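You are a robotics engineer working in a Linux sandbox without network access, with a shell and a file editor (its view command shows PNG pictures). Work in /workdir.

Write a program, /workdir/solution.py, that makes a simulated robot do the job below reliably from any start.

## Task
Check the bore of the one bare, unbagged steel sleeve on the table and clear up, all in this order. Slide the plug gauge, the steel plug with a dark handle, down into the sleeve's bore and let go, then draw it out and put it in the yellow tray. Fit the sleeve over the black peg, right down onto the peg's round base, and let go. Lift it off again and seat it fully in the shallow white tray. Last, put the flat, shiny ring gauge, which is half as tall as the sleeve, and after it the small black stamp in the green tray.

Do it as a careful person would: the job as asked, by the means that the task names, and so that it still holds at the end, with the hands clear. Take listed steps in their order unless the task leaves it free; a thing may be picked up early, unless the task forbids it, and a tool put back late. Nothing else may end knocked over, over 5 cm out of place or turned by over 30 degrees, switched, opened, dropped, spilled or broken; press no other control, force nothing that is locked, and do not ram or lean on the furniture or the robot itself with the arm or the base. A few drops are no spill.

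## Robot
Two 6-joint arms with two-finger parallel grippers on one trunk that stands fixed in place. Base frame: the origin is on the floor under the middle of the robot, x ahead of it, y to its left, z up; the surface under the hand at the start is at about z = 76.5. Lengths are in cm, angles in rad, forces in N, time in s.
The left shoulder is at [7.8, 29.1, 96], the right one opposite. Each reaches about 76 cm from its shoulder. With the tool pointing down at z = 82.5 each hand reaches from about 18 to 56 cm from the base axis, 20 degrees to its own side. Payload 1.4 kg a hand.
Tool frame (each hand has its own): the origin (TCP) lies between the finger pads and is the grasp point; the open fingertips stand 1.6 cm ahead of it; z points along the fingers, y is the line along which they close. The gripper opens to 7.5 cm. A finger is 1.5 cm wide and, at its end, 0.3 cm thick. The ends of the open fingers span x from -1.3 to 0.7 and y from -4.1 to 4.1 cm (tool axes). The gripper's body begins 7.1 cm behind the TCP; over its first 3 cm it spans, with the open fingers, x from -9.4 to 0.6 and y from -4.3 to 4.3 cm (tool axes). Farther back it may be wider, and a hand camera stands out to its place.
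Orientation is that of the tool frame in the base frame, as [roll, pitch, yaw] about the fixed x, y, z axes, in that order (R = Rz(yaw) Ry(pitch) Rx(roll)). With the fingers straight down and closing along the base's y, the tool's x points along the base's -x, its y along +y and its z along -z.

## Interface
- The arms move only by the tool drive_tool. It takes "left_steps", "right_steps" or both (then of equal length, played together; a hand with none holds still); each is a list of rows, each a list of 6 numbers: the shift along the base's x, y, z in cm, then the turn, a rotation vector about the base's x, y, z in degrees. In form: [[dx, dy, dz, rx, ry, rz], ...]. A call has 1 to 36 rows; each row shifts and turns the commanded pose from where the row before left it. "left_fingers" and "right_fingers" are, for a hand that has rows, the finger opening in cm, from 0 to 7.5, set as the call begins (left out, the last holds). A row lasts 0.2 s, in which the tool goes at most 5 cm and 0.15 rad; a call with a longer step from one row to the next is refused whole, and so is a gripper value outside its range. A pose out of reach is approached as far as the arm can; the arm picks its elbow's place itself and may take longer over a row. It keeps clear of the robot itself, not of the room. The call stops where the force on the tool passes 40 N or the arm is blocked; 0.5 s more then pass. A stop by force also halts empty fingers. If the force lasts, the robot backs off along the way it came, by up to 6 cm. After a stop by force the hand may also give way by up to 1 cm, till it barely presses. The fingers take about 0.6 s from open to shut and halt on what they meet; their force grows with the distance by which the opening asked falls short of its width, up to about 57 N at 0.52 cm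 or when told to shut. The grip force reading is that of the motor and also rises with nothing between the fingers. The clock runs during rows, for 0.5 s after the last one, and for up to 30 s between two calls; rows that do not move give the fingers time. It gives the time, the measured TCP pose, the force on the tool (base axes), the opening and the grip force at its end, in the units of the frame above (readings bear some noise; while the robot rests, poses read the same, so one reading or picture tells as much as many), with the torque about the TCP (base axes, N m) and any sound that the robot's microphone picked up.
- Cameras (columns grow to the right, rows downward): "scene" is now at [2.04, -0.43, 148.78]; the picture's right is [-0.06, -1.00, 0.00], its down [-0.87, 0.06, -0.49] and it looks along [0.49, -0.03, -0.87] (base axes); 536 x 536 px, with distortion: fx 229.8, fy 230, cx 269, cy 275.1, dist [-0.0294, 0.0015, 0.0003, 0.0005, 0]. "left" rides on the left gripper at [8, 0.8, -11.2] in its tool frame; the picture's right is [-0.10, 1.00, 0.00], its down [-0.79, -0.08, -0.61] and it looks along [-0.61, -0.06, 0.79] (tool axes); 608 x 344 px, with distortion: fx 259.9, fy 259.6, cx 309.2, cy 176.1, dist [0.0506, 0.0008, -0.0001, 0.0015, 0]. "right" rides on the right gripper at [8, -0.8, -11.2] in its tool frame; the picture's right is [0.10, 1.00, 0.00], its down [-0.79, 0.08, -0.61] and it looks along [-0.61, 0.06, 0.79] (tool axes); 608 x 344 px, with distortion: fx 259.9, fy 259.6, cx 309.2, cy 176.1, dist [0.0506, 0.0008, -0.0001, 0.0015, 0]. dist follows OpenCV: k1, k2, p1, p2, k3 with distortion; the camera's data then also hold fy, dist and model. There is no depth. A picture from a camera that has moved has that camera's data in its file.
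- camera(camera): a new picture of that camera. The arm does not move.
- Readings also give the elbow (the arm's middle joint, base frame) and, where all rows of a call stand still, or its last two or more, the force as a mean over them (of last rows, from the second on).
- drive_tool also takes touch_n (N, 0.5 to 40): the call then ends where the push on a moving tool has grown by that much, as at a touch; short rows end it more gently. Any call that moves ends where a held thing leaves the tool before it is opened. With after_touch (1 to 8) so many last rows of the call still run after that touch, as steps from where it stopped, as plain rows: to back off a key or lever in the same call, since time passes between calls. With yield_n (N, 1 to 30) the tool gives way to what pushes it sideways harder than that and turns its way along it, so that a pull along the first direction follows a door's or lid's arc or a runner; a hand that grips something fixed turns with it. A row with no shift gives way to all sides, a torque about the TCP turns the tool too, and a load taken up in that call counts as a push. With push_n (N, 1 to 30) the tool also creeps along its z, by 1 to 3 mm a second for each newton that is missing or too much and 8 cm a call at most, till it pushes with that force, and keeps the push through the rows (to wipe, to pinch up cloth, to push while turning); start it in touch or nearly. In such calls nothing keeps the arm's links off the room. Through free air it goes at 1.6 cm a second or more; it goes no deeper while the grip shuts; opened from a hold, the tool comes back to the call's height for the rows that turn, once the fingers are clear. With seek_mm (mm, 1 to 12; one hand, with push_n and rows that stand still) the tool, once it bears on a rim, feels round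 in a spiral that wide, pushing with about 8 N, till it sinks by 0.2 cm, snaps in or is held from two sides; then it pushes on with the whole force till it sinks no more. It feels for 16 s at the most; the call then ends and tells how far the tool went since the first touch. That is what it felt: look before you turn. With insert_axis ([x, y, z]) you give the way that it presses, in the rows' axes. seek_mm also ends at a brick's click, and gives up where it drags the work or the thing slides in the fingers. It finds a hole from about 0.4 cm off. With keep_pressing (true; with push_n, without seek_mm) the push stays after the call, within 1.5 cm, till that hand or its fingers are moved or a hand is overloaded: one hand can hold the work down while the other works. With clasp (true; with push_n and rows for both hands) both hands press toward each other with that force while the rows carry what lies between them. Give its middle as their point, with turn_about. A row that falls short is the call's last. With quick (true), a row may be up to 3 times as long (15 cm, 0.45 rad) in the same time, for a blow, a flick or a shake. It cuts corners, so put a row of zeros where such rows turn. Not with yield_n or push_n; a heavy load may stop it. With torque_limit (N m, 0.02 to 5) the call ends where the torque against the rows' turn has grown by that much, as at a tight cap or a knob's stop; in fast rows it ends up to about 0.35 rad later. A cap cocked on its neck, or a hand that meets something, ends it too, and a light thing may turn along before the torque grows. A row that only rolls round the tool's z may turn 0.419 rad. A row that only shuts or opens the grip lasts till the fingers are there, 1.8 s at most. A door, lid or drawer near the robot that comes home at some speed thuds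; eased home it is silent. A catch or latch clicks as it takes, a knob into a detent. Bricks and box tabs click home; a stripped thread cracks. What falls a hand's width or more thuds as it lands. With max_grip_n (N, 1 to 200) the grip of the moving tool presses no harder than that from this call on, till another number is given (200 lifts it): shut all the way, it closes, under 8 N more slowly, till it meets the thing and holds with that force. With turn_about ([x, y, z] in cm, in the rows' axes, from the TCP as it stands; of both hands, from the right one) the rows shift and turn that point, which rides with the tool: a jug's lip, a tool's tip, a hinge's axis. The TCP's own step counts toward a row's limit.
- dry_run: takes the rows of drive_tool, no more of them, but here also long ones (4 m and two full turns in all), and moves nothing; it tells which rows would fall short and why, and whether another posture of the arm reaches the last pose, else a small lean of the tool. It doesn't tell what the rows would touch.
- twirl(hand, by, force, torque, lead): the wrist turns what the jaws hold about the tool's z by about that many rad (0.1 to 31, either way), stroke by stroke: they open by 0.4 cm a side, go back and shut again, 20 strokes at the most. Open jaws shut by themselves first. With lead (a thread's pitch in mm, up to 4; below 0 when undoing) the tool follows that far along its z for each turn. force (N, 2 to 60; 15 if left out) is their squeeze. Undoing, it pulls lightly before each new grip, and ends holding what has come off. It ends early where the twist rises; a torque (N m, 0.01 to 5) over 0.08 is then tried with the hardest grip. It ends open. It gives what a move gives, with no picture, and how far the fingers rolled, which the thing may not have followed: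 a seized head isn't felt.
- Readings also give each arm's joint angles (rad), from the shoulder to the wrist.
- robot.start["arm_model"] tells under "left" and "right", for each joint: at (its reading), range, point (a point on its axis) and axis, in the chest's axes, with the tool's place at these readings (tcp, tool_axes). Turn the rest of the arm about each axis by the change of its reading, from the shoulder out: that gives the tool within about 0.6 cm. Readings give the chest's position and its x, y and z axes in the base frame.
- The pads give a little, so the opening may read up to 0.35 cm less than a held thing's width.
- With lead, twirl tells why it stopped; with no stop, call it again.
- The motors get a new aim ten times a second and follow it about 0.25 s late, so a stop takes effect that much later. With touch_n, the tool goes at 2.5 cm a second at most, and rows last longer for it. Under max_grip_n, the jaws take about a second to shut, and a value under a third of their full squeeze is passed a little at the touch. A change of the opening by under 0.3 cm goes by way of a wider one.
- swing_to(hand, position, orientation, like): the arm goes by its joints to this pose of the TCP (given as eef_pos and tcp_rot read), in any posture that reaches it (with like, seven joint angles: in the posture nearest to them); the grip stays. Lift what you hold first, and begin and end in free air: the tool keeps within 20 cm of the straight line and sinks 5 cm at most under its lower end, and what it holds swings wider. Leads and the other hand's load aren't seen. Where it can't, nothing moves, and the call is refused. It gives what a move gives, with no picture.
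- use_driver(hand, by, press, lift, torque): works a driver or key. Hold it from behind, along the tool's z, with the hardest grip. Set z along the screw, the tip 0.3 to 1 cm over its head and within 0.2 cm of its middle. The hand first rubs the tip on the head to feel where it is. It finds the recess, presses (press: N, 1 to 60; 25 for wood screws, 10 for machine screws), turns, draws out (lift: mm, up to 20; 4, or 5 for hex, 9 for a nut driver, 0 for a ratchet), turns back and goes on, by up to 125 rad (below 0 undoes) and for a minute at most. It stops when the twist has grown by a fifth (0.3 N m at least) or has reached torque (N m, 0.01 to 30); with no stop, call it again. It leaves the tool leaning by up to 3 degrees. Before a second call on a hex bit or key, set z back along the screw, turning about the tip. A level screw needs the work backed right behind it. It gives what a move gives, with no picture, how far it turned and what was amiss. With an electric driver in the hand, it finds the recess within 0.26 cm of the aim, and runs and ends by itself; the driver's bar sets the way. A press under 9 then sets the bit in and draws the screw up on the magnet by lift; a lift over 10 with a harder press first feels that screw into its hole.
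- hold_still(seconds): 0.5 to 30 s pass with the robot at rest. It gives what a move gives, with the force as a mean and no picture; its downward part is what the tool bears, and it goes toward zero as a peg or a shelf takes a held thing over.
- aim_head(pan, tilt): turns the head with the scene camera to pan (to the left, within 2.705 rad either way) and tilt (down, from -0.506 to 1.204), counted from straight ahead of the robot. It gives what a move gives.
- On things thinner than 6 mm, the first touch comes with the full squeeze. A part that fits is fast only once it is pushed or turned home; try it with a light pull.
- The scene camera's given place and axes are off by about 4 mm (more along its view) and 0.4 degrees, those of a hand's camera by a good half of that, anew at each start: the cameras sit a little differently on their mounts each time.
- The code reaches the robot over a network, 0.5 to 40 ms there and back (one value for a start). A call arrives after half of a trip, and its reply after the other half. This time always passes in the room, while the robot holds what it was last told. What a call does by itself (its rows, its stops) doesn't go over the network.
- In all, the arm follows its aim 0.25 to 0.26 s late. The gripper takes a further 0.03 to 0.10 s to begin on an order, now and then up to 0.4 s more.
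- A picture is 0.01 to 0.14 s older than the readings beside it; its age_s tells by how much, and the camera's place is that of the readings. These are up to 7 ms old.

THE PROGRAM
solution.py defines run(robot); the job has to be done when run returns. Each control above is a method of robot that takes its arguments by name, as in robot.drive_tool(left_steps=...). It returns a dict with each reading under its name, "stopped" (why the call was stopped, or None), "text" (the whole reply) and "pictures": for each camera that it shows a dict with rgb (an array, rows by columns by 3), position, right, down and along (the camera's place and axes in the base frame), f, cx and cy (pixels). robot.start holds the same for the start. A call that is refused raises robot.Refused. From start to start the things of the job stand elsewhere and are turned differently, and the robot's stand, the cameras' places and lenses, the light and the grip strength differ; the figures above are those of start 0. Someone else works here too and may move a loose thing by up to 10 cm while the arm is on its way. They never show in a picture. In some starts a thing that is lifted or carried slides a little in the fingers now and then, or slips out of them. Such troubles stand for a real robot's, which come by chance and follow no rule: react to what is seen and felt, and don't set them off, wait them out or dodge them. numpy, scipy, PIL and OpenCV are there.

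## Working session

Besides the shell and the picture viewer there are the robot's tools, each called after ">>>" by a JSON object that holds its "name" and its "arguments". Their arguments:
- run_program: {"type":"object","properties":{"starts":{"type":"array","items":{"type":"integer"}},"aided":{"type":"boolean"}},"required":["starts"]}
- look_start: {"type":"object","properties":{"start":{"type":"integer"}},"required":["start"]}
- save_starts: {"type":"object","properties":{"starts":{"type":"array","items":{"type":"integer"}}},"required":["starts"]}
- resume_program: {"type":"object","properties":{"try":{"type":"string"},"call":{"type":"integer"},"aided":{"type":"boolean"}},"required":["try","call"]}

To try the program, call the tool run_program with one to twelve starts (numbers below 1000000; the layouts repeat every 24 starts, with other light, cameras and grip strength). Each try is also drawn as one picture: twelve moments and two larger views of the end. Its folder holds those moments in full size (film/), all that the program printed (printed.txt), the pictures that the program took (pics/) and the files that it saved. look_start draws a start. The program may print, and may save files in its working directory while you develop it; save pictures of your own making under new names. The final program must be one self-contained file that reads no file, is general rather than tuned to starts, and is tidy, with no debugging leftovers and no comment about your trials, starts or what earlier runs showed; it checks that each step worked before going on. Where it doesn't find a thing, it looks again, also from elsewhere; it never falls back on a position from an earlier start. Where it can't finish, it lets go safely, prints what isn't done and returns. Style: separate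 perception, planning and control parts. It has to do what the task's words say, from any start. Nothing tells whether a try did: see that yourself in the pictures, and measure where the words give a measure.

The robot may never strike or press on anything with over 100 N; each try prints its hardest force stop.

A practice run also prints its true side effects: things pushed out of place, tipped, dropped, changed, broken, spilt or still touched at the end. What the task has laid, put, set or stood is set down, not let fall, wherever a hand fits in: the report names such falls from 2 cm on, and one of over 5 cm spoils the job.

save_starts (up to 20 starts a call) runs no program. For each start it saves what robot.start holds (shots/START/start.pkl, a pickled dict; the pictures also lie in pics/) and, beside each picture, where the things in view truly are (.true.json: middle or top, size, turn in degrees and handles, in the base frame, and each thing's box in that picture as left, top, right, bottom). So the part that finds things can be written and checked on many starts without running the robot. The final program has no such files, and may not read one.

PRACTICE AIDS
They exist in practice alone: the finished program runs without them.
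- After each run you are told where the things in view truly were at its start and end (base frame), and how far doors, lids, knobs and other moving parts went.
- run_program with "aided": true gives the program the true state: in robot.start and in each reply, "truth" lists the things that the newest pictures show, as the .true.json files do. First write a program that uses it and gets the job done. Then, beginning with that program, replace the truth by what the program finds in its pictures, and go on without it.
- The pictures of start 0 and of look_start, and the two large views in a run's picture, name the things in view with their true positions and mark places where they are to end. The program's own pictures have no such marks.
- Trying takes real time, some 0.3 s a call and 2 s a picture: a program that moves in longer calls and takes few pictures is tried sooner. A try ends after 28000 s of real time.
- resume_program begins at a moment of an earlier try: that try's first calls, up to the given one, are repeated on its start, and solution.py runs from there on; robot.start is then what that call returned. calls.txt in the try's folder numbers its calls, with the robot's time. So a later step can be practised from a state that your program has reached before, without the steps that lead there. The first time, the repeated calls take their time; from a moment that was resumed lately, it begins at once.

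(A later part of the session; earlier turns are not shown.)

```bash
cd /workdir; cat src/d_plan.py src/e_control.py
```

```text
# ======================================================================================
# Planning
# ======================================================================================

GRIP_HEIGHT = {"plug": 6.4, "sleeve": 2.3, "ring": 1.95, "stamp": 4.6}
WEIGHT = {"plug": 4.2, "sleeve": 4.2, "ring": 3.1, "stamp": 0.5}
PITCHES = np.arange(-15, 56, 5) * DEG
HEADINGS = np.arange(-180, 180, 7.5) * DEG
BERTH = 2.7
CRUISE = 4.5


@dataclass
class Goal:
    """Where a thing is to stand: at one of some spots in a host's axes, or with no host on the table.

    For a close fit, entry is the height over the seat at which the parts begin to meet.
    """
    host: str
    spots: np.ndarray
    seat: float = 0.0
    entry: float = None

    @property
    def depth(self):
        return SHAPES[self.host].height - self.seat if self.host else 1.0


def fit_for(name, entry):
    host, seat = FITS[name]
    return Goal(host, np.zeros((1, 2)), seat, entry)


def spots_in(tray, along):
    return Goal(tray, np.outer(along, [1, 0]), SHAPES[tray].floor)


def spots_between(places):
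    """Spots on the lines between places on the table, which therefore lie on it too."""
    shares = np.array([0, 0.3, 0.5])[:, None, None, None]
    spots = ((1 - shares) * places[:, None] + shares * places[None]).reshape(-1, 2)
    return Goal(None, spots[np.unique(np.round(spots / 5), axis=0, return_index=True)[1]])


def is_at(world, name, goal):
    """Whether a thing stands upright on or in its goal."""
    place = inverse(world.place(goal.host)) @ world.place(name)
    room = 0.3 if goal.entry else SHAPES[goal.host].half - SHAPES[name].half[1]
    return (not world.things[name].missing and (np.abs(place[:2, 3]) < room).all()
            and abs(place[2, 3] - goal.seat) < 0.4 and lean_of(place) < 5 * DEG)


@dataclass
class Pick:
    """A grasp: the tool's pose in the thing's axes, and the width between the fingers."""
    hand: str
    grip: np.ndarray
    width: float

    @property
    def opening(self):
        return min(self.width + 3.0, OPEN)


def hand_axes(heading, pitch):
    """Fingers down, leaning by pitch toward the heading, and closing across it."""
    return spin(UP, heading) @ spin(np.array([0, -1.0, 0]), pitch) @ np.diag([-1.0, 1, -1])


def hand_points(opening):
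    """Points on the hand in tool axes, and the extra berth that each one needs."""
    points, berths = [], []
    for solid, place in hand_solids(np.eye(4), opening):
        bulky = solid in (PALM, LENS)
        own = np.r_[solid.corners, solid.points[::1 if bulky else 4]]
        points.append(apply(place, own))
        berths.append(np.full(len(own), 0.5 * bulky))
    return np.concatenate(points), np.concatenate(berths)


def gaps(world, points, ignore):
    """How far points are from the robot's base plate and from the things not ignored."""
    out = PLATE.gap(points)
    for name, thing in world.things.items():
        if name not in ignore and thing.host not in HANDS:
            out = np.minimum(out, SHAPES[name].gap(apply(inverse(world.place(name)), points)))
    return out


def penalty(value, least, enough):
    """Nothing where there is enough, 1 at the least, and endless below that."""
    return np.where(value < least, np.inf, np.clip((enough - value) / (enough - least), 0, 1) ** 2)


def posture_costs(world, hand, name, stations, opening):
    """How awkward each series of tool poses is; stations has the shape (series, poses, 4, 4)."""
    joints, spare = world.joints_for(hand, stations)
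    costs = (penalty(world.chains[hand].room(joints).min(1), 0.04, 0.2) + 1.5 * penalty(spare.min(1), 0.4, 4.0)
             + 0.6 * (joints[:, 0, 4] - np.pi / 2) ** 2 + 0.1 * joints[:, 0, 5] ** 2)
    able = np.isfinite(costs)
    points, berths = hand_points(opening)
    points = apply(stations[able], points)
    free = np.minimum(gaps(world, points, [name]), points[..., 2] - TABLE + 2 * (berths == 0)) - berths
    costs[able] += 2 * penalty(free.min((1, 2), initial=np.inf), 0.15, 2.0)
    return costs


def approach_of(name, grasp):
    """From where the hand looks at a thing that it is about to grasp, and where it lines up."""
    straddle = 2.0 if name in ("plug", "stamp") else SHAPES[name].height - GRIP_HEIGHT[name] + 2.3
    return raised(grasp @ pose([0, 0, -7.0]), 2.0), raised(grasp, straddle)


def arrival_of(goal, tool):
    """Where the hand hovers over the host of what it carries."""
    return raised(tool, goal.depth + BERTH)


def grips_of(name, pitch):
    """The ways to grip an upright thing with the fingers leaning by pitch."""
    shape = SHAPES[name]
    turns = HEADINGS if shape.round else np.arange(4) * np.pi / 2
    axes = hand_axes(turns, pitch)
    part = shape.parts[-1].max(0)
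    widths = 2 * np.where(np.abs(np.cos(turns)) > 0.5, part[1], part[0])
    return pose(GRIP_HEIGHT[name] * UP + 0.3 * axes[:, :, 0], axes), widths


def pinched(held):
    """A thing's pose in tool axes once the pads have centred it and laid it flat between them."""
    axis = held[:3, 2]
    flat = turn(np.cross(axis, unit(axis * [1, 0, 1]))) @ held[:3, :3]
    return pose(held[:3, 3] * [1, 0, 1], flat)


def seat_costs(world, hand, name, grip, goal, seats, opening):
    """How awkward it is to set a gripped thing down at each of some poses in its host's axes."""
    places, shape = world.place(goal.host) @ seats, SHAPES[name]
    tools = places @ grip
    stations = np.stack([tools, arrival_of(goal, tools), *approach_of(name, tools)], 1)
    costs = posture_costs(world, hand, name, stations, opening)
    if not goal.entry:
        hull = apply(places, shape.hull)
        costs += penalty(gaps(world, hull, [name]).min(1), 0.3, 1.6)
        costs += penalty(gaps(world, hull, [name, goal.host]).min(1), 0.3, 1.3 * shape.height)
    return costs


def best_seat(world, hand, name, grip, goal, opening):
    """The cheapest pose of a gripped thing in its host's axes, with its cost."""
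    seats = np.concatenate([pose([*spot, goal.seat], spin(UP, HEADINGS)) for spot in goal.spots])
    costs = seat_costs(world, hand, name, grip, goal, seats, opening)
    if goal.host is None:
        costs += 0.03 * apart(seats, world.place(name))
    return seats[costs.argmin()], costs.min()


def plan_pick(world, name, goal, hands=HANDS):
    """The hand and grasp that serve best both where a thing stands and where it is to go."""
    place, choices = world.place(name), []
    for hand in hands:
        for pitch in PITCHES:
            grips, widths = grips_of(name, pitch)
            for width in np.unique(widths):
                pick = Pick(hand, None, width)
                grasps = place @ grips[widths == width]
                look, above = approach_of(name, grasps)
                stations = np.stack([grasps, above, look, raised(grasps, 6.0)], 1)
                costs = posture_costs(world, hand, name, stations, pick.opening)
                if np.isfinite(costs.min()):
                    pick.grip = grips[widths == width][costs.argmin()]
                    cost = costs.min() + best_seat(world, hand, name, pick.grip, goal, pick.opening)[1]
                    choices.append((cost + 2 * (pitch - 10 * DEG) ** 2 + 0.05 * width, pick))
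    cost, pick = min(choices, key=lambda choice: choice[0], default=(np.inf, None))
    if not np.isfinite(cost):
        raise Trouble(f"no hand can take the {name} to the {goal.host}")
    return pick


def plan_route(world, hand, goal):
    """Joint readings for a way to a tool pose: up, across as low as is safe, and down."""
    chain, load = world.chains[hand], world.load(hand)
    points, berths = hand_points(world.opening[hand])
    ends = np.stack([world.tool(hand), goal])
    if load:
        hull = apply(inverse(ends[0]) @ world.place(load), SHAPES[load].hull)
        points, berths = np.r_[points, hull], np.r_[berths, np.zeros(len(hull))]
    for margin in (BERTH - 0.3, 1.2):
        for level in np.arange(ends[:, 2, 3].min(), 108, 0.7):
            tops = chain.within(world.joints_for(hand, raised(ends, np.maximum(level - ends[:, 2, 3], 0)))[0])
            swept = apply(world.tool(hand, joints=np.linspace(*tops, 40)), points)
            if (gaps(world, swept, []) - berths).min() > margin and swept[..., 2].min() > TABLE + CRUISE:
                return tops
    raise Trouble("there is no free way for the hand")


def standby(world, hand, swing):
    """A high pose over the bench, swung outward by so much from straight ahead."""
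    heading = swing if hand == "left" else -swing
    place = world.chains[hand].foot[:2] + 24 * np.array([np.cos(heading), np.sin(heading)])
    return pose([*place, 103], hand_axes(heading, 17 * DEG))


# ======================================================================================
# Control
# ======================================================================================

STIFFNESS = np.array([80, 80, 80, 10, 10, 10]) * 100.0
FRICTION = np.array([2.0, 11.0, 7.5, 4.2, 4.5, 3.2]) * 1e-3
SCATTER, CREEP, BLOCKED = 2.5e-3, 1.5e-3, 32e-3


class Stopped(Trouble):
    """A move ended before its time."""


class Arm:
    """Moves one hand.

    Its soft joints trail their aim by a bias, by their friction and by the weight that the hand
    bears. These are estimated as it goes, and the aim leads the joints by as much.
    """

    def __init__(self, robot, world, hand):
        self.robot, self.world, self.hand, self.chain = robot, world, hand, world.chains[hand]
        self.aim, self.lag = world.joints(hand), Estimate()
        self.lag.fade("bias", np.full(6, SCATTER))
        self.lag.set("friction", FRICTION, 0.35 * FRICTION)
        self.bear(0.0)

    @property
    def tool(self):
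        return self.world.tool(self.hand)

    @property
    def opening(self):
        return self.world.opening[self.hand]

    @property
    def load(self):
        return self.world.load(self.hand)

    @property
    def release_width(self):
        return min(self.opening + 3.0, OPEN)

    def held(self):
        """The pose of the load in tool axes; without one, that of the tool."""
        return inverse(self.tool) @ self.world.place(self.load) if self.load else np.eye(4)

    def bear(self, weight):
        """From the next move on carry so many newtons; below zero, press down with them."""
        self.lag.set("weight", [weight], np.array([0.15 * abs(weight)]))

    def lag_terms(self, joints, sense):
        """The matrix that turns bias, friction and weight into each joint's lag."""
        probes = joints + Estimate.STEP * np.eye(7, 6, -1)
        heights = (self.world.tool(self.hand, joints=probes) @ self.held() @ pose(1.5 * UP))[:, 2, 3]
        return np.c_[np.eye(6), np.diag(sense), (heights[1:] - heights[0]) / Estimate.STEP / STIFFNESS]

    def aim_for(self, joints, sense):
        return joints + self.lag_terms(joints, sense) @ self.lag.mean

    def learn(self, before, sense):
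        """Refine the lag from where a free move has come to rest."""
        after = self.world.joints(self.hand)
        travel = min(np.abs(after - before).sum(), 1.0)
        self.lag.loosen("bias", np.full(6, 0.3e-3 + 1.5e-3 * np.sqrt(travel)))
        self.lag.loosen("friction", 0.2 * FRICTION * np.sqrt(travel))
        rub = self.aim - self.aim_for(after, np.zeros(6))
        slid = (sense != 0) & (np.abs(after - before) > CREEP)
        telling = slid | (np.abs(rub) > self.lag.mean[self.lag.slots["friction"]])
        terms = self.lag_terms(after, np.where(slid, sense, np.sign(rub)))
        miss = self.aim - after - terms @ self.lag.mean
        if np.abs(telling * miss).max() > BLOCKED:
            note("blocked", 1e3 * miss)
            self.send(self.aim_for(after, np.zeros(6))[None])
            raise Stopped("the hand has met something")
        weight = telling / (SCATTER ** 2 + (0.2 * miss) ** 2)
        self.lag.mean, self.lag.cov = self.lag.updated(self.lag.mean, terms, miss, weight)

    def drive(self, rows, **options):
        for first in range(0, len(rows), 36):
            reply = self.robot.drive_tool(**{f"{self.hand}_steps": rows[first:first + 36].tolist()}, **options)
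            self.world.read(reply)
            if reply["stopped"]:
                self.aim = self.world.joints(self.hand)
            elif "out of reach" in reply["text"]:
                self.aim = self.aim_for(self.world.joints(self.hand), np.zeros(6))
            load = self.load
            if load and (self.opening < 1.0 or "left the tool" in (reply["stopped"] or "")):
                self.world.lose(load)
                self.bear(0.0)
                raise Stopped(f"the {load} has slipped out of the fingers")
            if reply["stopped"] or "out of reach" in reply["text"]:
                raise Stopped(reply["stopped"] or "a pose was out of reach")

    def send(self, aims):
        tools = self.chain.tool_at(np.r_[self.aim[None], aims])
        rows = twist_between(tools[:-1], tools[1:]) / [1, 1, 1, DEG, DEG, DEG]
        split = int(np.ceil(max(np.linalg.norm(rows[:, :3], axis=1).max() / 4.8,
                                np.linalg.norm(rows[:, 3:], axis=1).max() / 8.3, 1)))
        self.aim = aims[-1]
        self.drive(np.r_[np.repeat(rows / split, split, axis=0), np.zeros((1, 6))])

    def run(self, path, pace, touching=False):
        """Lead the joints' readings through a path, at a pace in cm a row, easing in and out."""
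        before = self.world.joints(self.hand)
        path = np.r_[before[None], path]
        steps = twist_between(self.chain.tool_at(path[:-1]), self.chain.tool_at(path[1:]))
        spans = np.maximum(np.linalg.norm(steps[:, :3], axis=1) / pace, np.linalg.norm(steps[:, 3:], axis=1) / 0.09)
        marks = np.r_[0, np.cumsum(spans + 1e-6)]
        count = int(np.ceil(marks[-1])) + 2 * (marks[-1] > 3)
        speeds = np.minimum(np.minimum(np.arange(1, count + 1), np.arange(count, 0, -1)), 3)
        times = marks[-1] * np.cumsum(speeds) / speeds.sum()
        aims, last, sense = [], before, np.zeros(6)
        for joints in np.stack([np.interp(times, marks, column) for column in path.T], 1):
            moving = np.abs(joints - last) > CREEP
            sense, last = np.where(moving, np.sign(joints - last), sense), np.where(moving, joints, last)
            aims.append(self.aim_for(joints, sense))
        self.send(np.array(aims))
        if not touching:
            self.learn(before, sense)

    def glide(self, goal, pace, touching=False):
        """Go straight to a true tool pose."""
        line = nudged(self.tool, np.linspace(0, 1, 9)[1:, None] * twist_between(self.tool, goal))
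        joints, spare = self.world.joints_for(self.hand, line)
        if spare.min() < 0 or self.chain.room(joints[-1]) < 0:
            raise Trouble("a pose is out of reach")
        self.run(joints, pace, touching)

    def nearest(self, goal):
        """A tool pose as near to a goal as the joints allow."""
        joints = self.world.joints_for(self.hand, goal)[0]
        return self.world.tool(self.hand, joints=self.chain.within(joints))

    def miss(self, goal):
        """How far the fingers, or the foot of what they hold, are from where a goal puts them."""
        shift = (goal @ self.held() - self.tool @ self.held())[:3, 3]
        return max(np.linalg.norm(shift * [1, 1, 0.6]), 8 * np.linalg.norm(twist_between(self.tool, goal)[3:]))

    def reach(self, goal, pace, tolerance):
        """Go straight to a pose and correct until the readings agree with it."""
        for _ in range(4):
            if self.miss(goal) < tolerance:
                break
            self.glide(goal, pace)

    def travel(self, goal):
        """Go to a pose over whatever is in the way."""
        start, end = plan_route(self.world, self.hand, goal)
        self.reach(self.world.tool(self.hand, joints=start), 2.0, 0.5)
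        self.run(np.linspace(self.world.joints(self.hand), end, 20)[1:], 2.2 if self.load else 3.5)
        self.reach(goal, 1.5, 0.6)

    def press(self, force):
        """Stay where the hand is and press straight down with so many newtons."""
        self.bear(-force)
        self.send(np.linspace(self.aim, self.aim_for(self.world.joints(self.hand), np.zeros(6)), 4)[1:])

    def wiggle(self, middle, sway, rise=0.0):
        """Rock and twist the load about its own axis round a tool pose, rising meanwhile."""
        phase = np.linspace(0, 1, 25)[1:]
        size = sway * np.minimum(1, 4 * np.minimum(phase, 1 - phase))[:, None]
        swings = size * np.c_[np.cos(4 * np.pi * phase), np.sin(4 * np.pi * phase), 3 * np.sin(6 * np.pi * phase)]
        pivot = self.held() @ pose(UP)
        tools = nudged(middle @ pivot, np.c_[np.outer(rise * phase, UP), swings]) @ inverse(pivot)
        joints = self.world.joints_for(self.hand, tools)[0]
        senses = np.clip(np.diff(np.r_[self.world.joints(self.hand)[None], joints], axis=0) / (2 * CREEP), -1, 1)
        self.send(np.array([self.aim_for(*row) for row in zip(joints, senses)]))

    def draw(self, rise):
        """Pull the load straight up out of a close fit, rocking it where it sticks."""
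        start = self.tool
        self.bear(WEIGHT[self.load])
        for height in np.linspace(0, rise, int(np.ceil(rise / 1.6)) + 1)[1:]:
            self.glide(raised(start, height), 0.4, touching=True)
            for sway in (0.7, 1.5, 2.5, None):
                risen = self.tool[2, 3] - start[2, 3]
                note("draw", height, risen)
                if risen > height - 0.65:
                    break
                if sway is None:
                    raise Stopped(f"the {self.load} sticks")
                self.wiggle(raised(start, risen), sway * DEG, height - risen)

    def fingers(self, opening):
        self.drive(np.zeros((2, 6)), **{f"{self.hand}_fingers": float(opening)})
```

```bash
cd /workdir; cat src/f_job.py src/z_dev.py; cmp dev/sol.py solution.py
```

```text
# ======================================================================================
# The job
# ======================================================================================

ALONG = np.arange(-4.5, 4.6, 1.5)
STEPS = [
    ("slide the plug gauge into the sleeve", "plug", fit_for("plug", entry=2.2)),
    ("put the plug gauge in the yellow tray", "plug", spots_in("yellow tray", ALONG)),
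    ("fit the sleeve over the peg", "sleeve", fit_for("sleeve", entry=4.7)),
    ("seat the sleeve in the white tray", "sleeve", spots_in("white tray", ALONG[1:-1])),
    ("put the ring gauge in the green tray", "ring", spots_in("green tray", [-4, -3.2, 3.2, 4])),
    ("put the stamp in the green tray", "stamp", spots_in("green tray", ALONG)),
]
PARKED = 65 * DEG
ATTEMPTS = 8


class Job:
    def __init__(self, robot):
        self.robot, self.world = robot, World(robot.start)
        self.arms = {hand: Arm(robot, self.world, hand) for hand in HANDS}
        self.aside = None

    # Looking.

    def look(self, source):
        return self.world.observe(source, self.robot.camera(camera=source)["pictures"][source])

    def lacking(self, names):
        return [name for name in names if name not in self.world.things or self.world.things[name].missing]

    def park(self, hand, swing=PARKED):
        arm, goal = self.arms[hand], standby(self.world, hand, swing)
        if not arm.load and arm.miss(goal) > 3:
            arm.travel(goal)

    def survey(self, wanted):
        """Find things with the scene camera, and failing that with the arms elsewhere and their cameras."""
        for swing in (PARKED, 0.0, 110 * DEG, -25 * DEG, 30 * DEG):
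            for hand in HANDS:
                self.park(hand, swing)
            for source in ("scene",) + (HANDS if swing < PARKED else ()):
                view, _ = self.look(source)
                for name in self.lacking(SHAPES if source == "scene" else wanted):
                    self.world.search(view, name)
                if not self.lacking(wanted):
                    return

    def sight(self, arm, name):
        """Check with the hand's camera that a thing is where it was thought to be."""
        world, before = self.world, self.world.place(name)
        view, seen = self.look(arm.hand)
        if name not in seen:
            if world.score(view, name, None)[1] < 0.18 and name in self.look("scene")[1]:
                return
            if not world.search(view, name, near=before):
                world.doubted.append((name, before))
                if not world.search(self.look("scene")[0], name, near=before):
                    raise Lost(f"the {name} is not where it was")
                raise Trouble(f"the {name} does not show from close by")
        if apart(before, world.place(name)) > 2.0:
            raise Trouble(f"the {name} has been moved")

    # Picking up.

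    def approach(self, name, goal):
        """Bring the best hand to where it has a good view of a thing."""
        pick = plan_pick(self.world, name, goal)
        arm = self.arms[pick.hand]
        for hand in HANDS:
            if hand != pick.hand:
                self.park(hand)
        arm.travel(approach_of(name, self.world.place(name) @ pick.grip)[0])
        self.sight(arm, name)
        return arm

    def grasp(self, arm, name, goal):
        world = self.world
        pick = plan_pick(world, name, goal, [arm.hand])
        tolerance = 0.12 if pick.opening - pick.width < 2 else 0.2
        if abs(arm.opening - pick.opening) > 0.3:
            arm.fingers(pick.opening)
        if arm.miss(approach_of(name, world.place(name) @ pick.grip)[0]) > 2.5:
            arm.travel(approach_of(name, world.place(name) @ pick.grip)[0])
            self.sight(arm, name)
        for _ in range(3):
            arm.reach(approach_of(name, world.place(name) @ pick.grip)[1], 1.5, tolerance)
            self.sight(arm, name)
            if arm.miss(approach_of(name, world.place(name) @ pick.grip)[1]) < 2 * tolerance:
                break
        arm.reach(world.place(name) @ pick.grip, 0.7, tolerance)
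        self.sight(arm, name)
        arm.reach(world.place(name) @ pick.grip, 0.7, 1.5 * tolerance)
        held = pinched(inverse(arm.tool) @ world.place(name))
        arm.fingers(0.0)
        if abs(arm.opening - pick.width) > 0.45:
            raise Trouble(f"the fingers did not close on the {name}")
        world.put(name, arm.tool @ held, 0.08, arm.hand)

    def lift(self, arm, host):
        """Lift what the hand has grasped clear of its host, and see that the host stays."""
        start, name = arm.tool, arm.load
        arm.bear(WEIGHT[name])
        if host and not SHAPES[host].floor:
            arm.draw(SHAPES[host].height - 1.0)
        else:
            arm.glide(raised(start, 1.2), 0.4)
        arm.glide(raised(start, 5.7), 0.7)
        note("lift", twist_between(start, arm.tool), arm.lag.mean[-1:])
        self.look(arm.hand)

    # Setting down.

    def tool_for(self, arm, goal, seat, height=0.0):
        """The tool pose that holds the load so high over a seat."""
        return raised(self.world.place(goal.host) @ seat @ inverse(arm.held()), height)

    def height(self, arm, goal):
        return (inverse(self.world.place(goal.host)) @ self.world.place(arm.load))[2, 3] - goal.seat

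    def carry(self, arm, goal):
        """Bring the load over its goal; returns the seat that was chosen there."""
        world, name = self.world, arm.load
        for _ in range(3):
            seat, cost = best_seat(world, arm.hand, name, inverse(arm.held()), goal, arm.release_width)
            if not np.isfinite(cost):
                raise Lost(f"the {name} cannot be set down as it is held")
            arm.travel(arrival_of(goal, self.tool_for(arm, goal, seat)))
            if goal.host:
                self.sight(arm, goal.host)
            else:
                self.look(arm.hand)
            if seat_costs(world, arm.hand, name, inverse(arm.held()), goal, seat[None], arm.release_width)[0] < cost + 1:
                break
        return seat

    def align(self, arm, goal, seat, height, tolerance):
        for _ in range(3):
            arm.reach(self.tool_for(arm, goal, seat, height), 0.6, tolerance)
            self.look(arm.hand)
            if goal.host and self.world.things[goal.host].missing:
                raise Trouble(f"the {goal.host} has been moved")
            if arm.miss(self.tool_for(arm, goal, seat, height)) < 1.6 * tolerance:
                break

    def lower(self, arm, goal, seat):
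        """Lower the load onto a floor."""
        self.align(arm, goal, seat, goal.depth + 0.8, 0.25)
        self.align(arm, goal, seat, 1.0, 0.25)
        for _ in range(3):
            arm.glide(self.tool_for(arm, goal, seat, -0.25), 0.3, touching=True)
            note("down", self.height(arm, goal), twist_between(arm.tool, self.tool_for(arm, goal, seat)))
            if self.height(arm, goal) < 0.35:
                break
            self.look(arm.hand)

    def fit(self, arm, goal, seat):
        """Slide the load home; where it lands on the rim it is lifted and lined up anew."""
        if goal.depth > goal.entry + 0.5:
            self.align(arm, goal, seat, goal.depth + 0.7, 0.15)
        for attempt in range(8):
            aimed = nudged(seat, np.r_[0.12 * (attempt > 1) * spin(UP, 2.4 * attempt)[0], 0, 0, 0])
            self.align(arm, goal, aimed, goal.entry + 0.55, 0.1)
            arm.glide(self.tool_for(arm, goal, aimed, goal.entry - 1.1), 0.25, touching=True)
            note("enter", self.height(arm, goal), twist_between(arm.tool, self.tool_for(arm, goal, seat)))
            if self.height(arm, goal) < goal.entry - 0.55:
                break
        else:
            raise Trouble(f"the {arm.load} does not go into the fit")
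        arm.glide(self.tool_for(arm, goal, seat, -0.2), 0.3, touching=True)
        note("down", self.height(arm, goal), twist_between(arm.tool, self.tool_for(arm, goal, seat)))
        for sway in (1.0, 1.0, 1.5, 1.5, 2.2, 3.0):
            height = self.height(arm, goal)
            if height < 0.3:
                break
            arm.bear(-2.0 * sway)
            arm.wiggle(self.tool_for(arm, goal, seat, height), sway * DEG, -min(height, 0.6))
            note("wiggle", self.height(arm, goal), twist_between(arm.tool, self.tool_for(arm, goal, seat)))
            self.look(arm.hand)

    def let_go(self, arm, resting, host):
        """Open the hand on a thing that rests on its host, and back away."""
        name, opening = arm.load, arm.release_width
        arm.press(0.0)
        self.world.put(name, resting, 0.2, host)
        arm.fingers(opening)
        look, above = approach_of(name, arm.tool)
        arm.reach(above, 0.8, 0.5)
        arm.reach(look, 1.5, 1.0)

    def set_down(self, arm, goal):
        world, name = self.world, arm.load
        seat = self.carry(arm, goal)
        (self.fit if goal.entry else self.lower)(arm, goal, seat)
        arm.press(3.0)
        self.look(arm.hand)
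        note("seated", self.height(arm, goal))
        if self.height(arm, goal) > 0.4:
            raise Trouble(f"the {name} does not go right down")
        resting = world.place(goal.host) @ seat if goal.entry else uprighted(world.place(name))
        self.let_go(arm, raised(resting, TABLE + goal.seat - resting[2, 3]), goal.host)
        if goal.entry:
            world.put(name, resting, 0.03, goal.host)
            world.estimate.loosen(goal.host, world.play(goal.host, 0.25))
        self.sight(arm, name)

    # Steps and troubles.

    def holder(self):
        return next((arm for arm in self.arms.values() if arm.load), None)

    def transfer(self, name, goal):
        if not self.holder():
            if self.lacking([name, goal.host]):
                self.survey([name, goal.host])
            if self.lacking([name, goal.host]):
                self.world.doubted.clear()
                raise Trouble(f"cannot find the {' and the '.join(self.lacking([name, goal.host]))}")
            arm, host = self.approach(name, goal), self.world.things[name].host
            self.grasp(arm, name, goal)
            self.lift(arm, host)
        self.set_down(self.holder(), goal)
        if not is_at(self.world, name, goal):
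            raise Trouble(f"the {name} has not stayed in its place")

    def recover(self, name, regrasp):
        """Get the hands into free air, and learn what has become of a thing."""
        for arm in self.arms.values():
            if arm.load:
                if self.world.place(arm.load)[2, 3] < TABLE + 6:
                    arm.draw(TABLE + 6.5 - self.world.place(arm.load)[2, 3])
                self.look(arm.hand)
                if regrasp:
                    self.set_down(arm, self.aside)
            elif arm.tool[2, 3] < TABLE + 20 and name in self.world.things:
                arm.fingers(min(arm.opening + 3.0, OPEN))
                look, above = approach_of(name, arm.tool)
                arm.reach(arm.nearest(above), 0.8, 1.0)
                arm.reach(arm.nearest(look), 1.5, 1.0)
                view, _ = self.look(arm.hand)
                if self.lacking([name]):
                    self.world.search(view, name, near=self.world.place(name))

    def attempt(self, words, name, goal):
        """Do one step, trying again after troubles; returns whether it is done."""
        trouble = None
        for count in range(ATTEMPTS):
            try:
                if trouble:
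                    self.recover(name, regrasp=isinstance(trouble, Lost) or count % 3 == 0)
                self.transfer(name, goal)
                return True
            except Trouble as error:
                trouble = error
                print(f"Trying to {words}: {trouble}.")
        return False

    def run(self):
        self.survey(SHAPES)
        self.aside = spots_between(np.array([self.world.place(name)[:2, 3] for name in self.world.things]))
        for step in STEPS:
            if not self.attempt(*step):
                return
        for hand in HANDS:
            self.park(hand)


def run(robot):
    Job(robot).run()


# ---- development hooks (not part of the final program) ----
import pickle as _pk, time as _time, os as _os, copy as _copy, traceback as _tb
np.set_printoptions(suppress=True, linewidth=220, precision=2)
_LOG = []
_NAMES = {'bare steel sleeve': 'sleeve', 'plug gauge': 'plug', 'black bore gauge peg': 'peg', '30 mm ring gauge': 'ring', 'pre-inked inspection stamp': 'stamp', 'yellow sample tray': 'yellow tray', 'green bore-ok tray': 'green tray', 'white to-measure tray': 'white tray'}
_S = {'n': 0, 'truth': {}, 'calls': 0, 'f': None}
def note(*a):
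    if _S['f']:
        _S['f'].write('[%d] ' % _S['calls'] + ' '.join('%.2f' % x if isinstance(x, float) else str(x) for x in a) + '\n'); _S['f'].flush()
class _Robot:
    def __init__(s, r): s._r = r; s.start = r.start; s.Refused = r.Refused
    def __getattr__(s, name):
        f = getattr(s._r, name)
        def g(**k):
            o = f(**k); _S['calls'] += 1
            if 'truth' in o and name == 'camera': _S['truth'] = {_NAMES[t['name']]: t for t in o['truth'] if t['name'] in _NAMES and 'centre' in t}
            if name != 'camera':
                _LOG.append((_S['calls'], name, k, {a: b for a, b in o.items() if a not in ('pictures', 'truth')}))
                extra = [l for l in o['text'].split('\n') if not l.startswith(('clock', 'left_', 'right_', 'chest', 'head pan', 'left joints allow', 'right joints allow'))]
                if o.get('stopped') or extra: note('  !', name, o.get('stopped'), extra)
                for h in HANDS:
                    if h + '_fingers' in k: note('  fingers', h, k[h + '_fingers'], '->', o[h + '_opening'], o[h + '_gripper_force'], 't', o['clock'])
            return o
        return g
def _hook():
    ob = World.observe
    def observe(w, source, picture):
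        _S['n'] += 1; _os.makedirs('looks', exist_ok=True)
        p = dict(picture); p['rgb'] = cv2.imencode('.png', picture['rgb'])[1]
        _pk.dump((dict(vars(w), things={k: vars(t) for k, t in w.things.items()}, estimate=vars(w.estimate), chains={k: vars(c) for k, c in w.chains.items()}), source, p, _S['truth']), open('looks/%03d.pkl' % _S['n'], 'wb'))
        before = w.tool(source) if source in HANDS else None
        v, seen = ob(w, source, picture); txt = []
        for n in w.things:
            sc, sh = w.score(v, n, None)
            if sh > .25:
                e = ''
                if n in _S['truth'] and n in ('plug', 'sleeve', 'ring', 'stamp', 'peg'):
                    t = _S['truth'][n]; c = apply(w.place(n), np.array([[0, 0, {'plug': 5.5, 'sleeve': 1.75, 'ring': .9, 'stamp': 3.4, 'peg': 2.9}[n]]]))[0]
                    e = '[%.1f %.1f %.1f' % tuple(c - t['centre']) + (' t%s/%.0f]' % (t['tilt'], lean_of(w.place(n)) / DEG) if t['tilt'] or w.things[n].host in HANDS else ']')
                txt.append('%s%s %.2f/%.1f%s' % (n[:3], '' if n in seen else '?', sc, sh, e))
        tw = twist_between(before, w.tool(source)) if before is not None else np.zeros(6)
        note('look', _S['n'], source, 'd%.2f/%.1f' % (np.linalg.norm(tw[:3]), np.linalg.norm(tw[3:]) / DEG), ' '.join(txt), ('SLIP' if w.slip[0] >= 1.15 * w.slip[1] + .05 else 'slip') + ' %.2f/%.2f' % w.slip if getattr(w, 'slip', None) else ''); w.slip = None
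        if getattr(w, 'relock', None): note('RELOCK %.2f/%.2f' % w.relock); w.relock = None
        return v, seen
    World.observe = observe
    se = World.search
    def search(w, view, name, near=None):
        r = se(w, view, name, near); note('search', name, near is not None, r, [(round(float(f[0]), 2), f[1][:3, 3].round(1).tolist()) for f in sorted(getattr(w, 'finds', []), key=lambda f: -f[0])[:2]]); w.finds = []; return r
    World.search = search
    re_ = Arm.reach
    def reach(a, goal, pace, tol):
        c = _S['calls']; m0 = a.miss(goal); re_(a, goal, pace, tol)
        if _S['calls'] > c and tol < .3: note('  reach %.2f->%.2f (tol %.2f) in %d' % (m0, a.miss(goal), tol, _S['calls'] - c))
    Arm.reach = reach
    pp = plan_pick
    def pp2(world, name, goal, hands=HANDS):
        p = pp(world, name, goal, hands); T = world.place(name) @ p.grip
        note('plan', name, goal.host, p.hand, 'pitch %.0f' % (180 - lean_of(T) / DEG), 'heading %.0f' % (np.arctan2(-T[0, 1], T[1, 1]) / DEG), 'w', float(p.width)); return p
    globals()['plan_pick'] = pp2
_run = run
def run(robot):
    _S['f'] = open('dev.txt', 'w'); _hook(); t0 = _time.time()
    pr = print
    globals()['print'] = lambda *a: (pr(*a), note('PRINT', *a))
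    try: _run(_Robot(robot))
    except Exception: note(_tb.format_exc()); pr(_tb.format_exc()[-600:])
    finally:
        note('end', _time.time() - t0, _time.process_time()); _pk.dump(_LOG, open('moves.pkl', 'wb'))
```

>>> {"name": "run_program", "arguments": {"starts": [1,4,7,8,9,11], "aided": true}}

```text
start 1: the program ran to its end; ended at 277 s after 172 calls; force stops 0; side effects: none; picture: runs/010_start1/film.png
truly, at the start (base frame, cm): plug gauge middle [36.7, -19.1, 82.0], turned -178.0 degrees; sleeve's bore top [29.6, 1.0, 76.5], turned 20.0 degrees; yellow sample tray top [48.0, -25.0, 76.7], turned 90.0 degrees; bare steel sleeve middle [29.6, 1.0, 78.2], turned 20.0 degrees; base of the gauge peg top [46.0, -8.0, 77.6], turned 90.0 degrees; white to-measure tray top [57.0, -6.5, 76.8], turned 90.0 degrees; 30 mm ring gauge middle [37.0, 39.0, 77.4], turned 86.0 degrees; pre-inked inspection stamp middle [48.6, 8.1, 79.9], turned 154.0 degrees; yellow sample tray middle [48.0, -25.0, 78.2], turned 90.0 degrees; black bore gauge peg middle [46.0, -8.0, 79.4], turned 90.0 degrees; bagged steel sleeve middle [65.3, -34.5, 78.3], turned 34.0 degrees; bagged steel sleeve middle [66.3, -26.5, 78.3], turned 112.0 degrees; bagged steel sleeve middle [64.0, -42.5, 78.3], turned 53.0 degrees; bagged steel sleeve middle [66.3, -18.9, 78.3], turned -172.0 degrees; white to-measure tray middle [57.0, -6.5, 77.5], turned 90.0 degrees; bagged steel sleeve middle [72.5, -30.5, 78.3], turned -129.0 degrees
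truly, at the end (base frame, cm): plug gauge middle [48.0, -29.5, 82.4], turned 168.0 degrees; sleeve's bore top [57.4, -9.4, 76.9], turned -9.0 degrees; yellow sample tray top [48.0, -25.0, 76.7], turned 90.0 degrees; bare steel sleeve middle [57.4, -9.4, 78.6], turned -9.0 degrees; base of the gauge peg top [46.0, -8.0, 77.6], turned 90.0 degrees; white to-measure tray top [57.0, -6.5, 76.8], turned 90.0 degrees; 30 mm ring gauge middle [48.7, 25.4, 77.8], turned 65.0 degrees; green bore-ok tray top [48.3, 22.3, 76.7], turned -89.0 degrees; pre-inked inspection stamp middle [48.3, 17.8, 80.3], turned -178.0 degrees; lid middle [45.0, -72.0, 101.3], turned 90.0 degrees; green water bottle middle [45.0, -72.0, 89.1], turned 90.0 degrees

start 4: the program ran to its end; ended at 310 s after 191 calls; force stops 0; side effects: none; picture: runs/010_start4/film.png
truly, at the start (base frame, cm): plug gauge middle [40.0, -6.2, 82.0], turned 43.0 degrees; sleeve's bore top [36.0, 3.1, 76.5], turned 40.0 degrees; yellow sample tray top [49.5, -30.6, 76.7], turned 135.0 degrees; bare steel sleeve middle [36.0, 3.1, 78.2], turned 40.0 degrees; base of the gauge peg top [51.0, -3.0, 77.6], turned 90.0 degrees; white to-measure tray top [62.0, -1.5, 76.8], turned 90.0 degrees; 30 mm ring gauge middle [38.4, 29.3, 77.4], turned -91.0 degrees; green bore-ok tray top [54.0, 27.0, 76.7], turned 90.0 degrees; pre-inked inspection stamp middle [43.3, 16.9, 79.9], turned -143.0 degrees; yellow sample tray middle [49.5, -30.6, 78.2], turned 135.0 degrees; black bore gauge peg middle [51.0, -3.0, 79.4], turned 90.0 degrees; bagged steel sleeve middle [69.0, -37.5, 78.3], turned 53.0 degrees; bagged steel sleeve middle [70.3, -29.5, 78.3], turned 34.0 degrees; bagged steel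 sleeve middle [71.3, -21.5, 78.3], turned 112.0 degrees; bagged steel sleeve middle [71.3, -13.9, 78.3], turned -172.0 degrees; green bore-ok tray middle [54.0, 27.0, 78.2], turned 90.0 degrees
truly, at the end (base frame, cm): plug gauge middle [48.7, -29.5, 82.4], turned 12.0 degrees; sleeve's bore top [62.2, 1.2, 76.9], turned 30.0 degrees; yellow sample tray top [49.5, -30.6, 76.7], turned 135.0 degrees; bare steel sleeve middle [62.2, 1.2, 78.6], turned 30.0 degrees; base of the gauge peg top [50.7, -2.8, 77.6], turned 90.0 degrees; white to-measure tray top [62.0, -1.5, 76.8], turned 90.0 degrees; 30 mm ring gauge middle [54.3, 30.2, 77.8], turned -91.0 degrees; green bore-ok tray top [54.0, 27.0, 76.7], turned 90.0 degrees; pre-inked inspection stamp middle [53.7, 22.4, 80.3], turned -180.0 degrees; lid middle [50.0, -67.0, 101.3], turned 90.0 degrees; green water bottle middle [50.0, -67.0, 89.1], turned 90.0 degrees

start 7: the program ran to its end; ended at 314 s after 199 calls; force stops 0; side effects: none; picture: runs/010_start7/film.png
truly, at the start (base frame, cm): plug gauge middle [37.1, -16.5, 82.0], turned 18.0 degrees; sleeve's bore top [37.6, -5.4, 76.5], turned 125.0 degrees; yellow sample tray top [42.4, -33.7, 76.7], turned -7.0 degrees; bare steel sleeve middle [37.6, -5.4, 78.2], turned 125.0 degrees; base of the gauge peg top [51.0, -8.0, 77.6], turned 90.0 degrees; white to-measure tray top [62.0, -6.5, 76.8], turned 90.0 degrees; 30 mm ring gauge middle [35.6, 39.4, 77.4], turned -166.0 degrees; pre-inked inspection stamp middle [48.2, 10.1, 79.9], turned -141.0 degrees; black bore gauge peg middle [51.0, -8.0, 79.4], turned 90.0 degrees; yellow sample tray middle [42.4, -33.7, 78.2], turned -7.0 degrees; green bore-ok tray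 middle [54.9, 27.7, 78.2], turned 95.0 degrees; white to-measure tray middle [62.0, -6.5, 77.5], turned 90.0 degrees
truly, at the end (base frame, cm): plug gauge middle [37.9, -33.1, 82.4], turned -11.0 degrees; sleeve's bore top [62.0, -9.6, 76.9], turned 110.0 degrees; yellow sample tray top [42.4, -33.7, 76.7], turned -7.0 degrees; bare steel sleeve middle [62.0, -9.6, 78.6], turned 110.0 degrees; base of the gauge peg top [51.0, -8.1, 77.6], turned 92.0 degrees; white to-measure tray top [62.0, -6.5, 76.8], turned 90.0 degrees; 30 mm ring gauge middle [54.7, 30.8, 77.8], turned -169.0 degrees; green bore-ok tray top [54.9, 27.7, 76.7], turned 95.0 degrees; pre-inked inspection stamp middle [55.0, 23.2, 80.3], turned -175.0 degrees; lid middle [50.0, -72.0, 101.3], turned 90.0 degrees; yellow sample tray middle [42.4, -33.7, 78.2], turned -7.0 degrees; green water bottle middle [50.0, -72.0, 89.1], turned 90.0 degrees

start 8: the program ran to its end; ended at 890 s after 505 calls; force stops 0; side effects: none; picture: runs/010_start8/film.png
truly, at the start (base frame, cm): plug gauge middle [48.1, 4.7, 82.0], turned 153.0 degrees; sleeve's bore top [37.7, 14.5, 76.5], turned -145.0 degrees; yellow sample tray top [58.7, 16.3, 76.7], turned 135.0 degrees; bare steel sleeve middle [37.7, 14.5, 78.2], turned -145.0 degrees; base of the gauge peg top [45.3, 26.9, 77.6], turned 135.0 degrees; white to-measure tray top [52.0, 35.7, 76.8], turned 135.0 degrees; 30 mm ring gauge middle [3.3, 53.8, 77.4], turned 175.0 degrees; green bore-ok tray top [27.0, 49.6, 76.7], turned -43.0 degrees; pre-inked inspection stamp middle [25.0, 35.2, 79.9], turned -131.0 degrees; green bore-ok tray middle [27.0, 49.6, 78.2], turned -43.0 degrees; black bore gauge peg middle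 [45.3, 26.9, 79.4], turned 135.0 degrees; white to-measure tray middle [52.0, 35.7, 77.5], turned 135.0 degrees; bagged steel sleeve middle [35.7, 65.4, 78.5], turned 175.0 degrees; yellow sample tray middle [58.7, 16.3, 78.2], turned 135.0 degrees
truly, at the end (base frame, cm): plug gauge middle [59.7, 15.3, 82.4], turned 169.0 degrees; sleeve's bore top [51.0, 36.8, 76.9], turned -69.0 degrees; yellow sample tray top [58.7, 16.3, 76.7], turned 135.0 degrees; bare steel sleeve middle [51.0, 36.8, 78.6], turned -69.0 degrees; base of the gauge peg top [45.3, 27.0, 77.6], turned 136.0 degrees; white to-measure tray top [52.0, 35.7, 76.8], turned 135.0 degrees; 30 mm ring gauge middle [3.3, 53.8, 77.4], turned 175.0 degrees; green bore-ok tray top [27.0, 49.6, 76.7], turned -43.0 degrees; pre-inked inspection stamp middle [25.0, 35.2, 79.9], turned -131.0 degrees; bagged steel sleeve middle [35.7, 65.4, 78.5], turned 175.0 degrees; milky bag middle [34.5, 66.8, 76.7]; milky bag middle [35.4, 66.3, 76.6]; green bore-ok tray middle [27.0, 49.6, 78.2], turned -43.0 degrees; bagged steel sleeve middle [54.7, 57.0, 78.3], turned 92.0 degrees; light blue rag middle [15.0, 80.4, 77.4], its own corners [[20.2, 82.3, 76.8], [13.6, 91.8, 76.8], [3.6, 80.1, 76.8], [14.1, 68.2, 76.9]], 79% lying open; check scale middle [48.4, 97.9, 79.5], turned 135.0 degrees
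Trying to slide the plug gauge into the sleeve: the plug does not go into the fit.
Trying to slide the plug gauge into the sleeve: the plug does not go into the fit.
Trying to slide the plug gauge into the sleeve: the plug does not go into the fit.
Trying to put the ring gauge in the green tray: cannot find the ring.
Trying to put the ring gauge in the green tray: cannot find the ring.
Trying to put the ring gauge in the green tray: cannot find the ring.
Trying to put the ring gauge in the green tray: cannot find the ring.
Trying to put the ring gauge in the green tray: cannot find the ring.
Trying to put the ring gauge in the green tray: the ring is not where it was.
Trying to put the ring gauge in the green tray: cannot find the ring.
Trying to put the ring gauge in the green tray: the ring is not where it was.

start 9: the program ran to its end; ended at 375 s after 243 calls; force stops 0; side effects: none; picture: runs/010_start9/film.png
truly, at the start (base frame, cm): plug gauge middle [40.2, -20.8, 82.0], turned 78.0 degrees; sleeve's bore top [38.8, -8.3, 76.5], turned -141.0 degrees; yellow sample tray top [58.0, -25.0, 76.7], turned 90.0 degrees; bare steel sleeve middle [38.8, -8.3, 78.2], turned -141.0 degrees; base of the gauge peg top [56.0, -8.0, 77.6], turned 90.0 degrees; white to-measure tray top [67.0, -6.5, 76.8], turned 90.0 degrees; 30 mm ring gauge middle [47.3, 33.4, 77.4], turned 96.0 degrees; green bore-ok tray top [59.1, 20.7, 76.7], turned 88.0 degrees; pre-inked inspection stamp middle [43.9, 9.5, 79.9], turned 134.0 degrees; yellow sample tray middle [58.0, -25.0, 78.2], turned 90.0 degrees; black bore gauge peg middle [56.0, -8.0, 79.4], turned 90.0 degrees; bagged steel sleeve middle [75.3, -34.5, 78.3], turned 34.0 degrees; bagged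 steel sleeve middle [74.0, -42.5, 78.3], turned 53.0 degrees; white to-measure tray middle [67.0, -6.5, 77.5], turned 90.0 degrees; bagged steel sleeve middle [76.3, -26.5, 78.3], turned 112.0 degrees; green bore-ok tray middle [59.1, 20.7, 78.2], turned 88.0 degrees
truly, at the end (base frame, cm): plug gauge middle [58.2, -29.5, 82.4], turned 55.0 degrees; sleeve's bore top [67.0, -9.2, 76.9], turned -126.0 degrees; yellow sample tray top [58.0, -25.0, 76.7], turned 90.0 degrees; bare steel sleeve middle [67.0, -9.2, 78.6], turned -126.0 degrees; base of the gauge peg top [56.0, -8.0, 77.6], turned 90.0 degrees; white to-measure tray top [67.0, -6.5, 76.8], turned 90.0 degrees; 30 mm ring gauge middle [58.8, 17.4, 77.8], turned 79.0 degrees; green bore-ok tray top [59.1, 20.7, 76.7], turned 88.0 degrees; pre-inked inspection stamp middle [59.2, 25.2, 80.3], turned 178.0 degrees
Trying to seat the sleeve in the white tray: the sleeve has been moved.
Trying to seat the sleeve in the white tray: the sleeve has been moved.
Trying to seat the sleeve in the white tray: the sleeve has been moved.
Trying to seat the sleeve in the white tray: the sleeve has been moved.
Trying to seat the sleeve in the white tray: the sleeve has been moved.
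Trying to seat the sleeve in the white tray: the sleeve is not where it was.
Trying to seat the sleeve in the white tray: the hand has met something.

start 11: the program ran to its end; ended at 112 s after 69 calls; force stops 0; side effects: none; picture: runs/010_start11/film.png
truly, at the start (base frame, cm): plug gauge middle [46.8, -24.7, 82.0], turned -78.0 degrees; sleeve's bore top [43.5, -1.4, 76.5], turned -83.0 degrees; yellow sample tray top [58.0, -25.0, 76.7], turned 90.0 degrees; bare steel sleeve middle [43.5, -1.4, 78.2], turned -83.0 degrees; base of the gauge peg top [56.0, -8.0, 77.6], turned 90.0 degrees; white to-measure tray top [67.0, -6.5, 76.8], turned 90.0 degrees; 30 mm ring gauge middle [44.7, 31.0, 77.4], turned -110.0 degrees; green bore-ok tray top [59.0, 22.0, 76.7], turned 90.0 degrees; pre-inked inspection stamp middle [51.9, 4.1, 79.9], turned 53.0 degrees; yellow sample tray middle [58.0, -25.0, 78.2], turned 90.0 degrees; black bore gauge peg middle [56.0, -8.0, 79.4], turned 90.0 degrees; bagged steel sleeve middle [75.3, -34.5, 78.3], turned 34.0 degrees; white to-measure tray middle [67.0, -6.5, 77.5], turned 90.0 degrees; bagged steel sleeve middle [74.0, -42.5, 78.3], turned 53.0 degrees; bagged steel sleeve middle [76.3, -26.5, 78.3], turned 112.0 degrees; bagged steel sleeve middle [76.3, -18.9, 78.3], turned -172.0 degrees
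truly, at the end (base frame, cm): plug gauge middle [46.8, -24.7, 82.0], turned -78.0 degrees; sleeve's bore top [43.5, -1.4, 76.5], turned -83.0 degrees; yellow sample tray top [58.0, -25.0, 76.7], turned 90.0 degrees; bare steel sleeve middle [43.5, -1.4, 78.2], turned -83.0 degrees; base of the gauge peg top [56.0, -8.0, 77.6], turned 90.0 degrees; white to-measure tray top [67.0, -6.5, 76.8], turned 90.0 degrees; 30 mm ring gauge middle [44.7, 31.0, 77.4], turned -110.0 degrees; green bore-ok tray top [59.0, 22.0, 76.7], turned 90.0 degrees; pre-inked inspection stamp middle [51.9, 4.1, 79.9], turned 53.0 degrees; lid middle [55.0, -72.0, 101.3], turned 90.0 degrees
Trying to slide the plug gauge into the sleeve: the plug does not show from close by.
Trying to slide the plug gauge into the sleeve: the plug is not where it was.
Trying to slide the plug gauge into the sleeve: the plug is not where it was.
Trying to slide the plug gauge into the sleeve: the plug is not where it was.
Trying to slide the plug gauge into the sleeve: the plug is not where it was.
Trying to slide the plug gauge into the sleeve: the plug is not where it was.
Trying to slide the plug gauge into the sleeve: the plug is not where it was.
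Trying to slide the plug gauge into the sleeve: the plug is not where it was.
```

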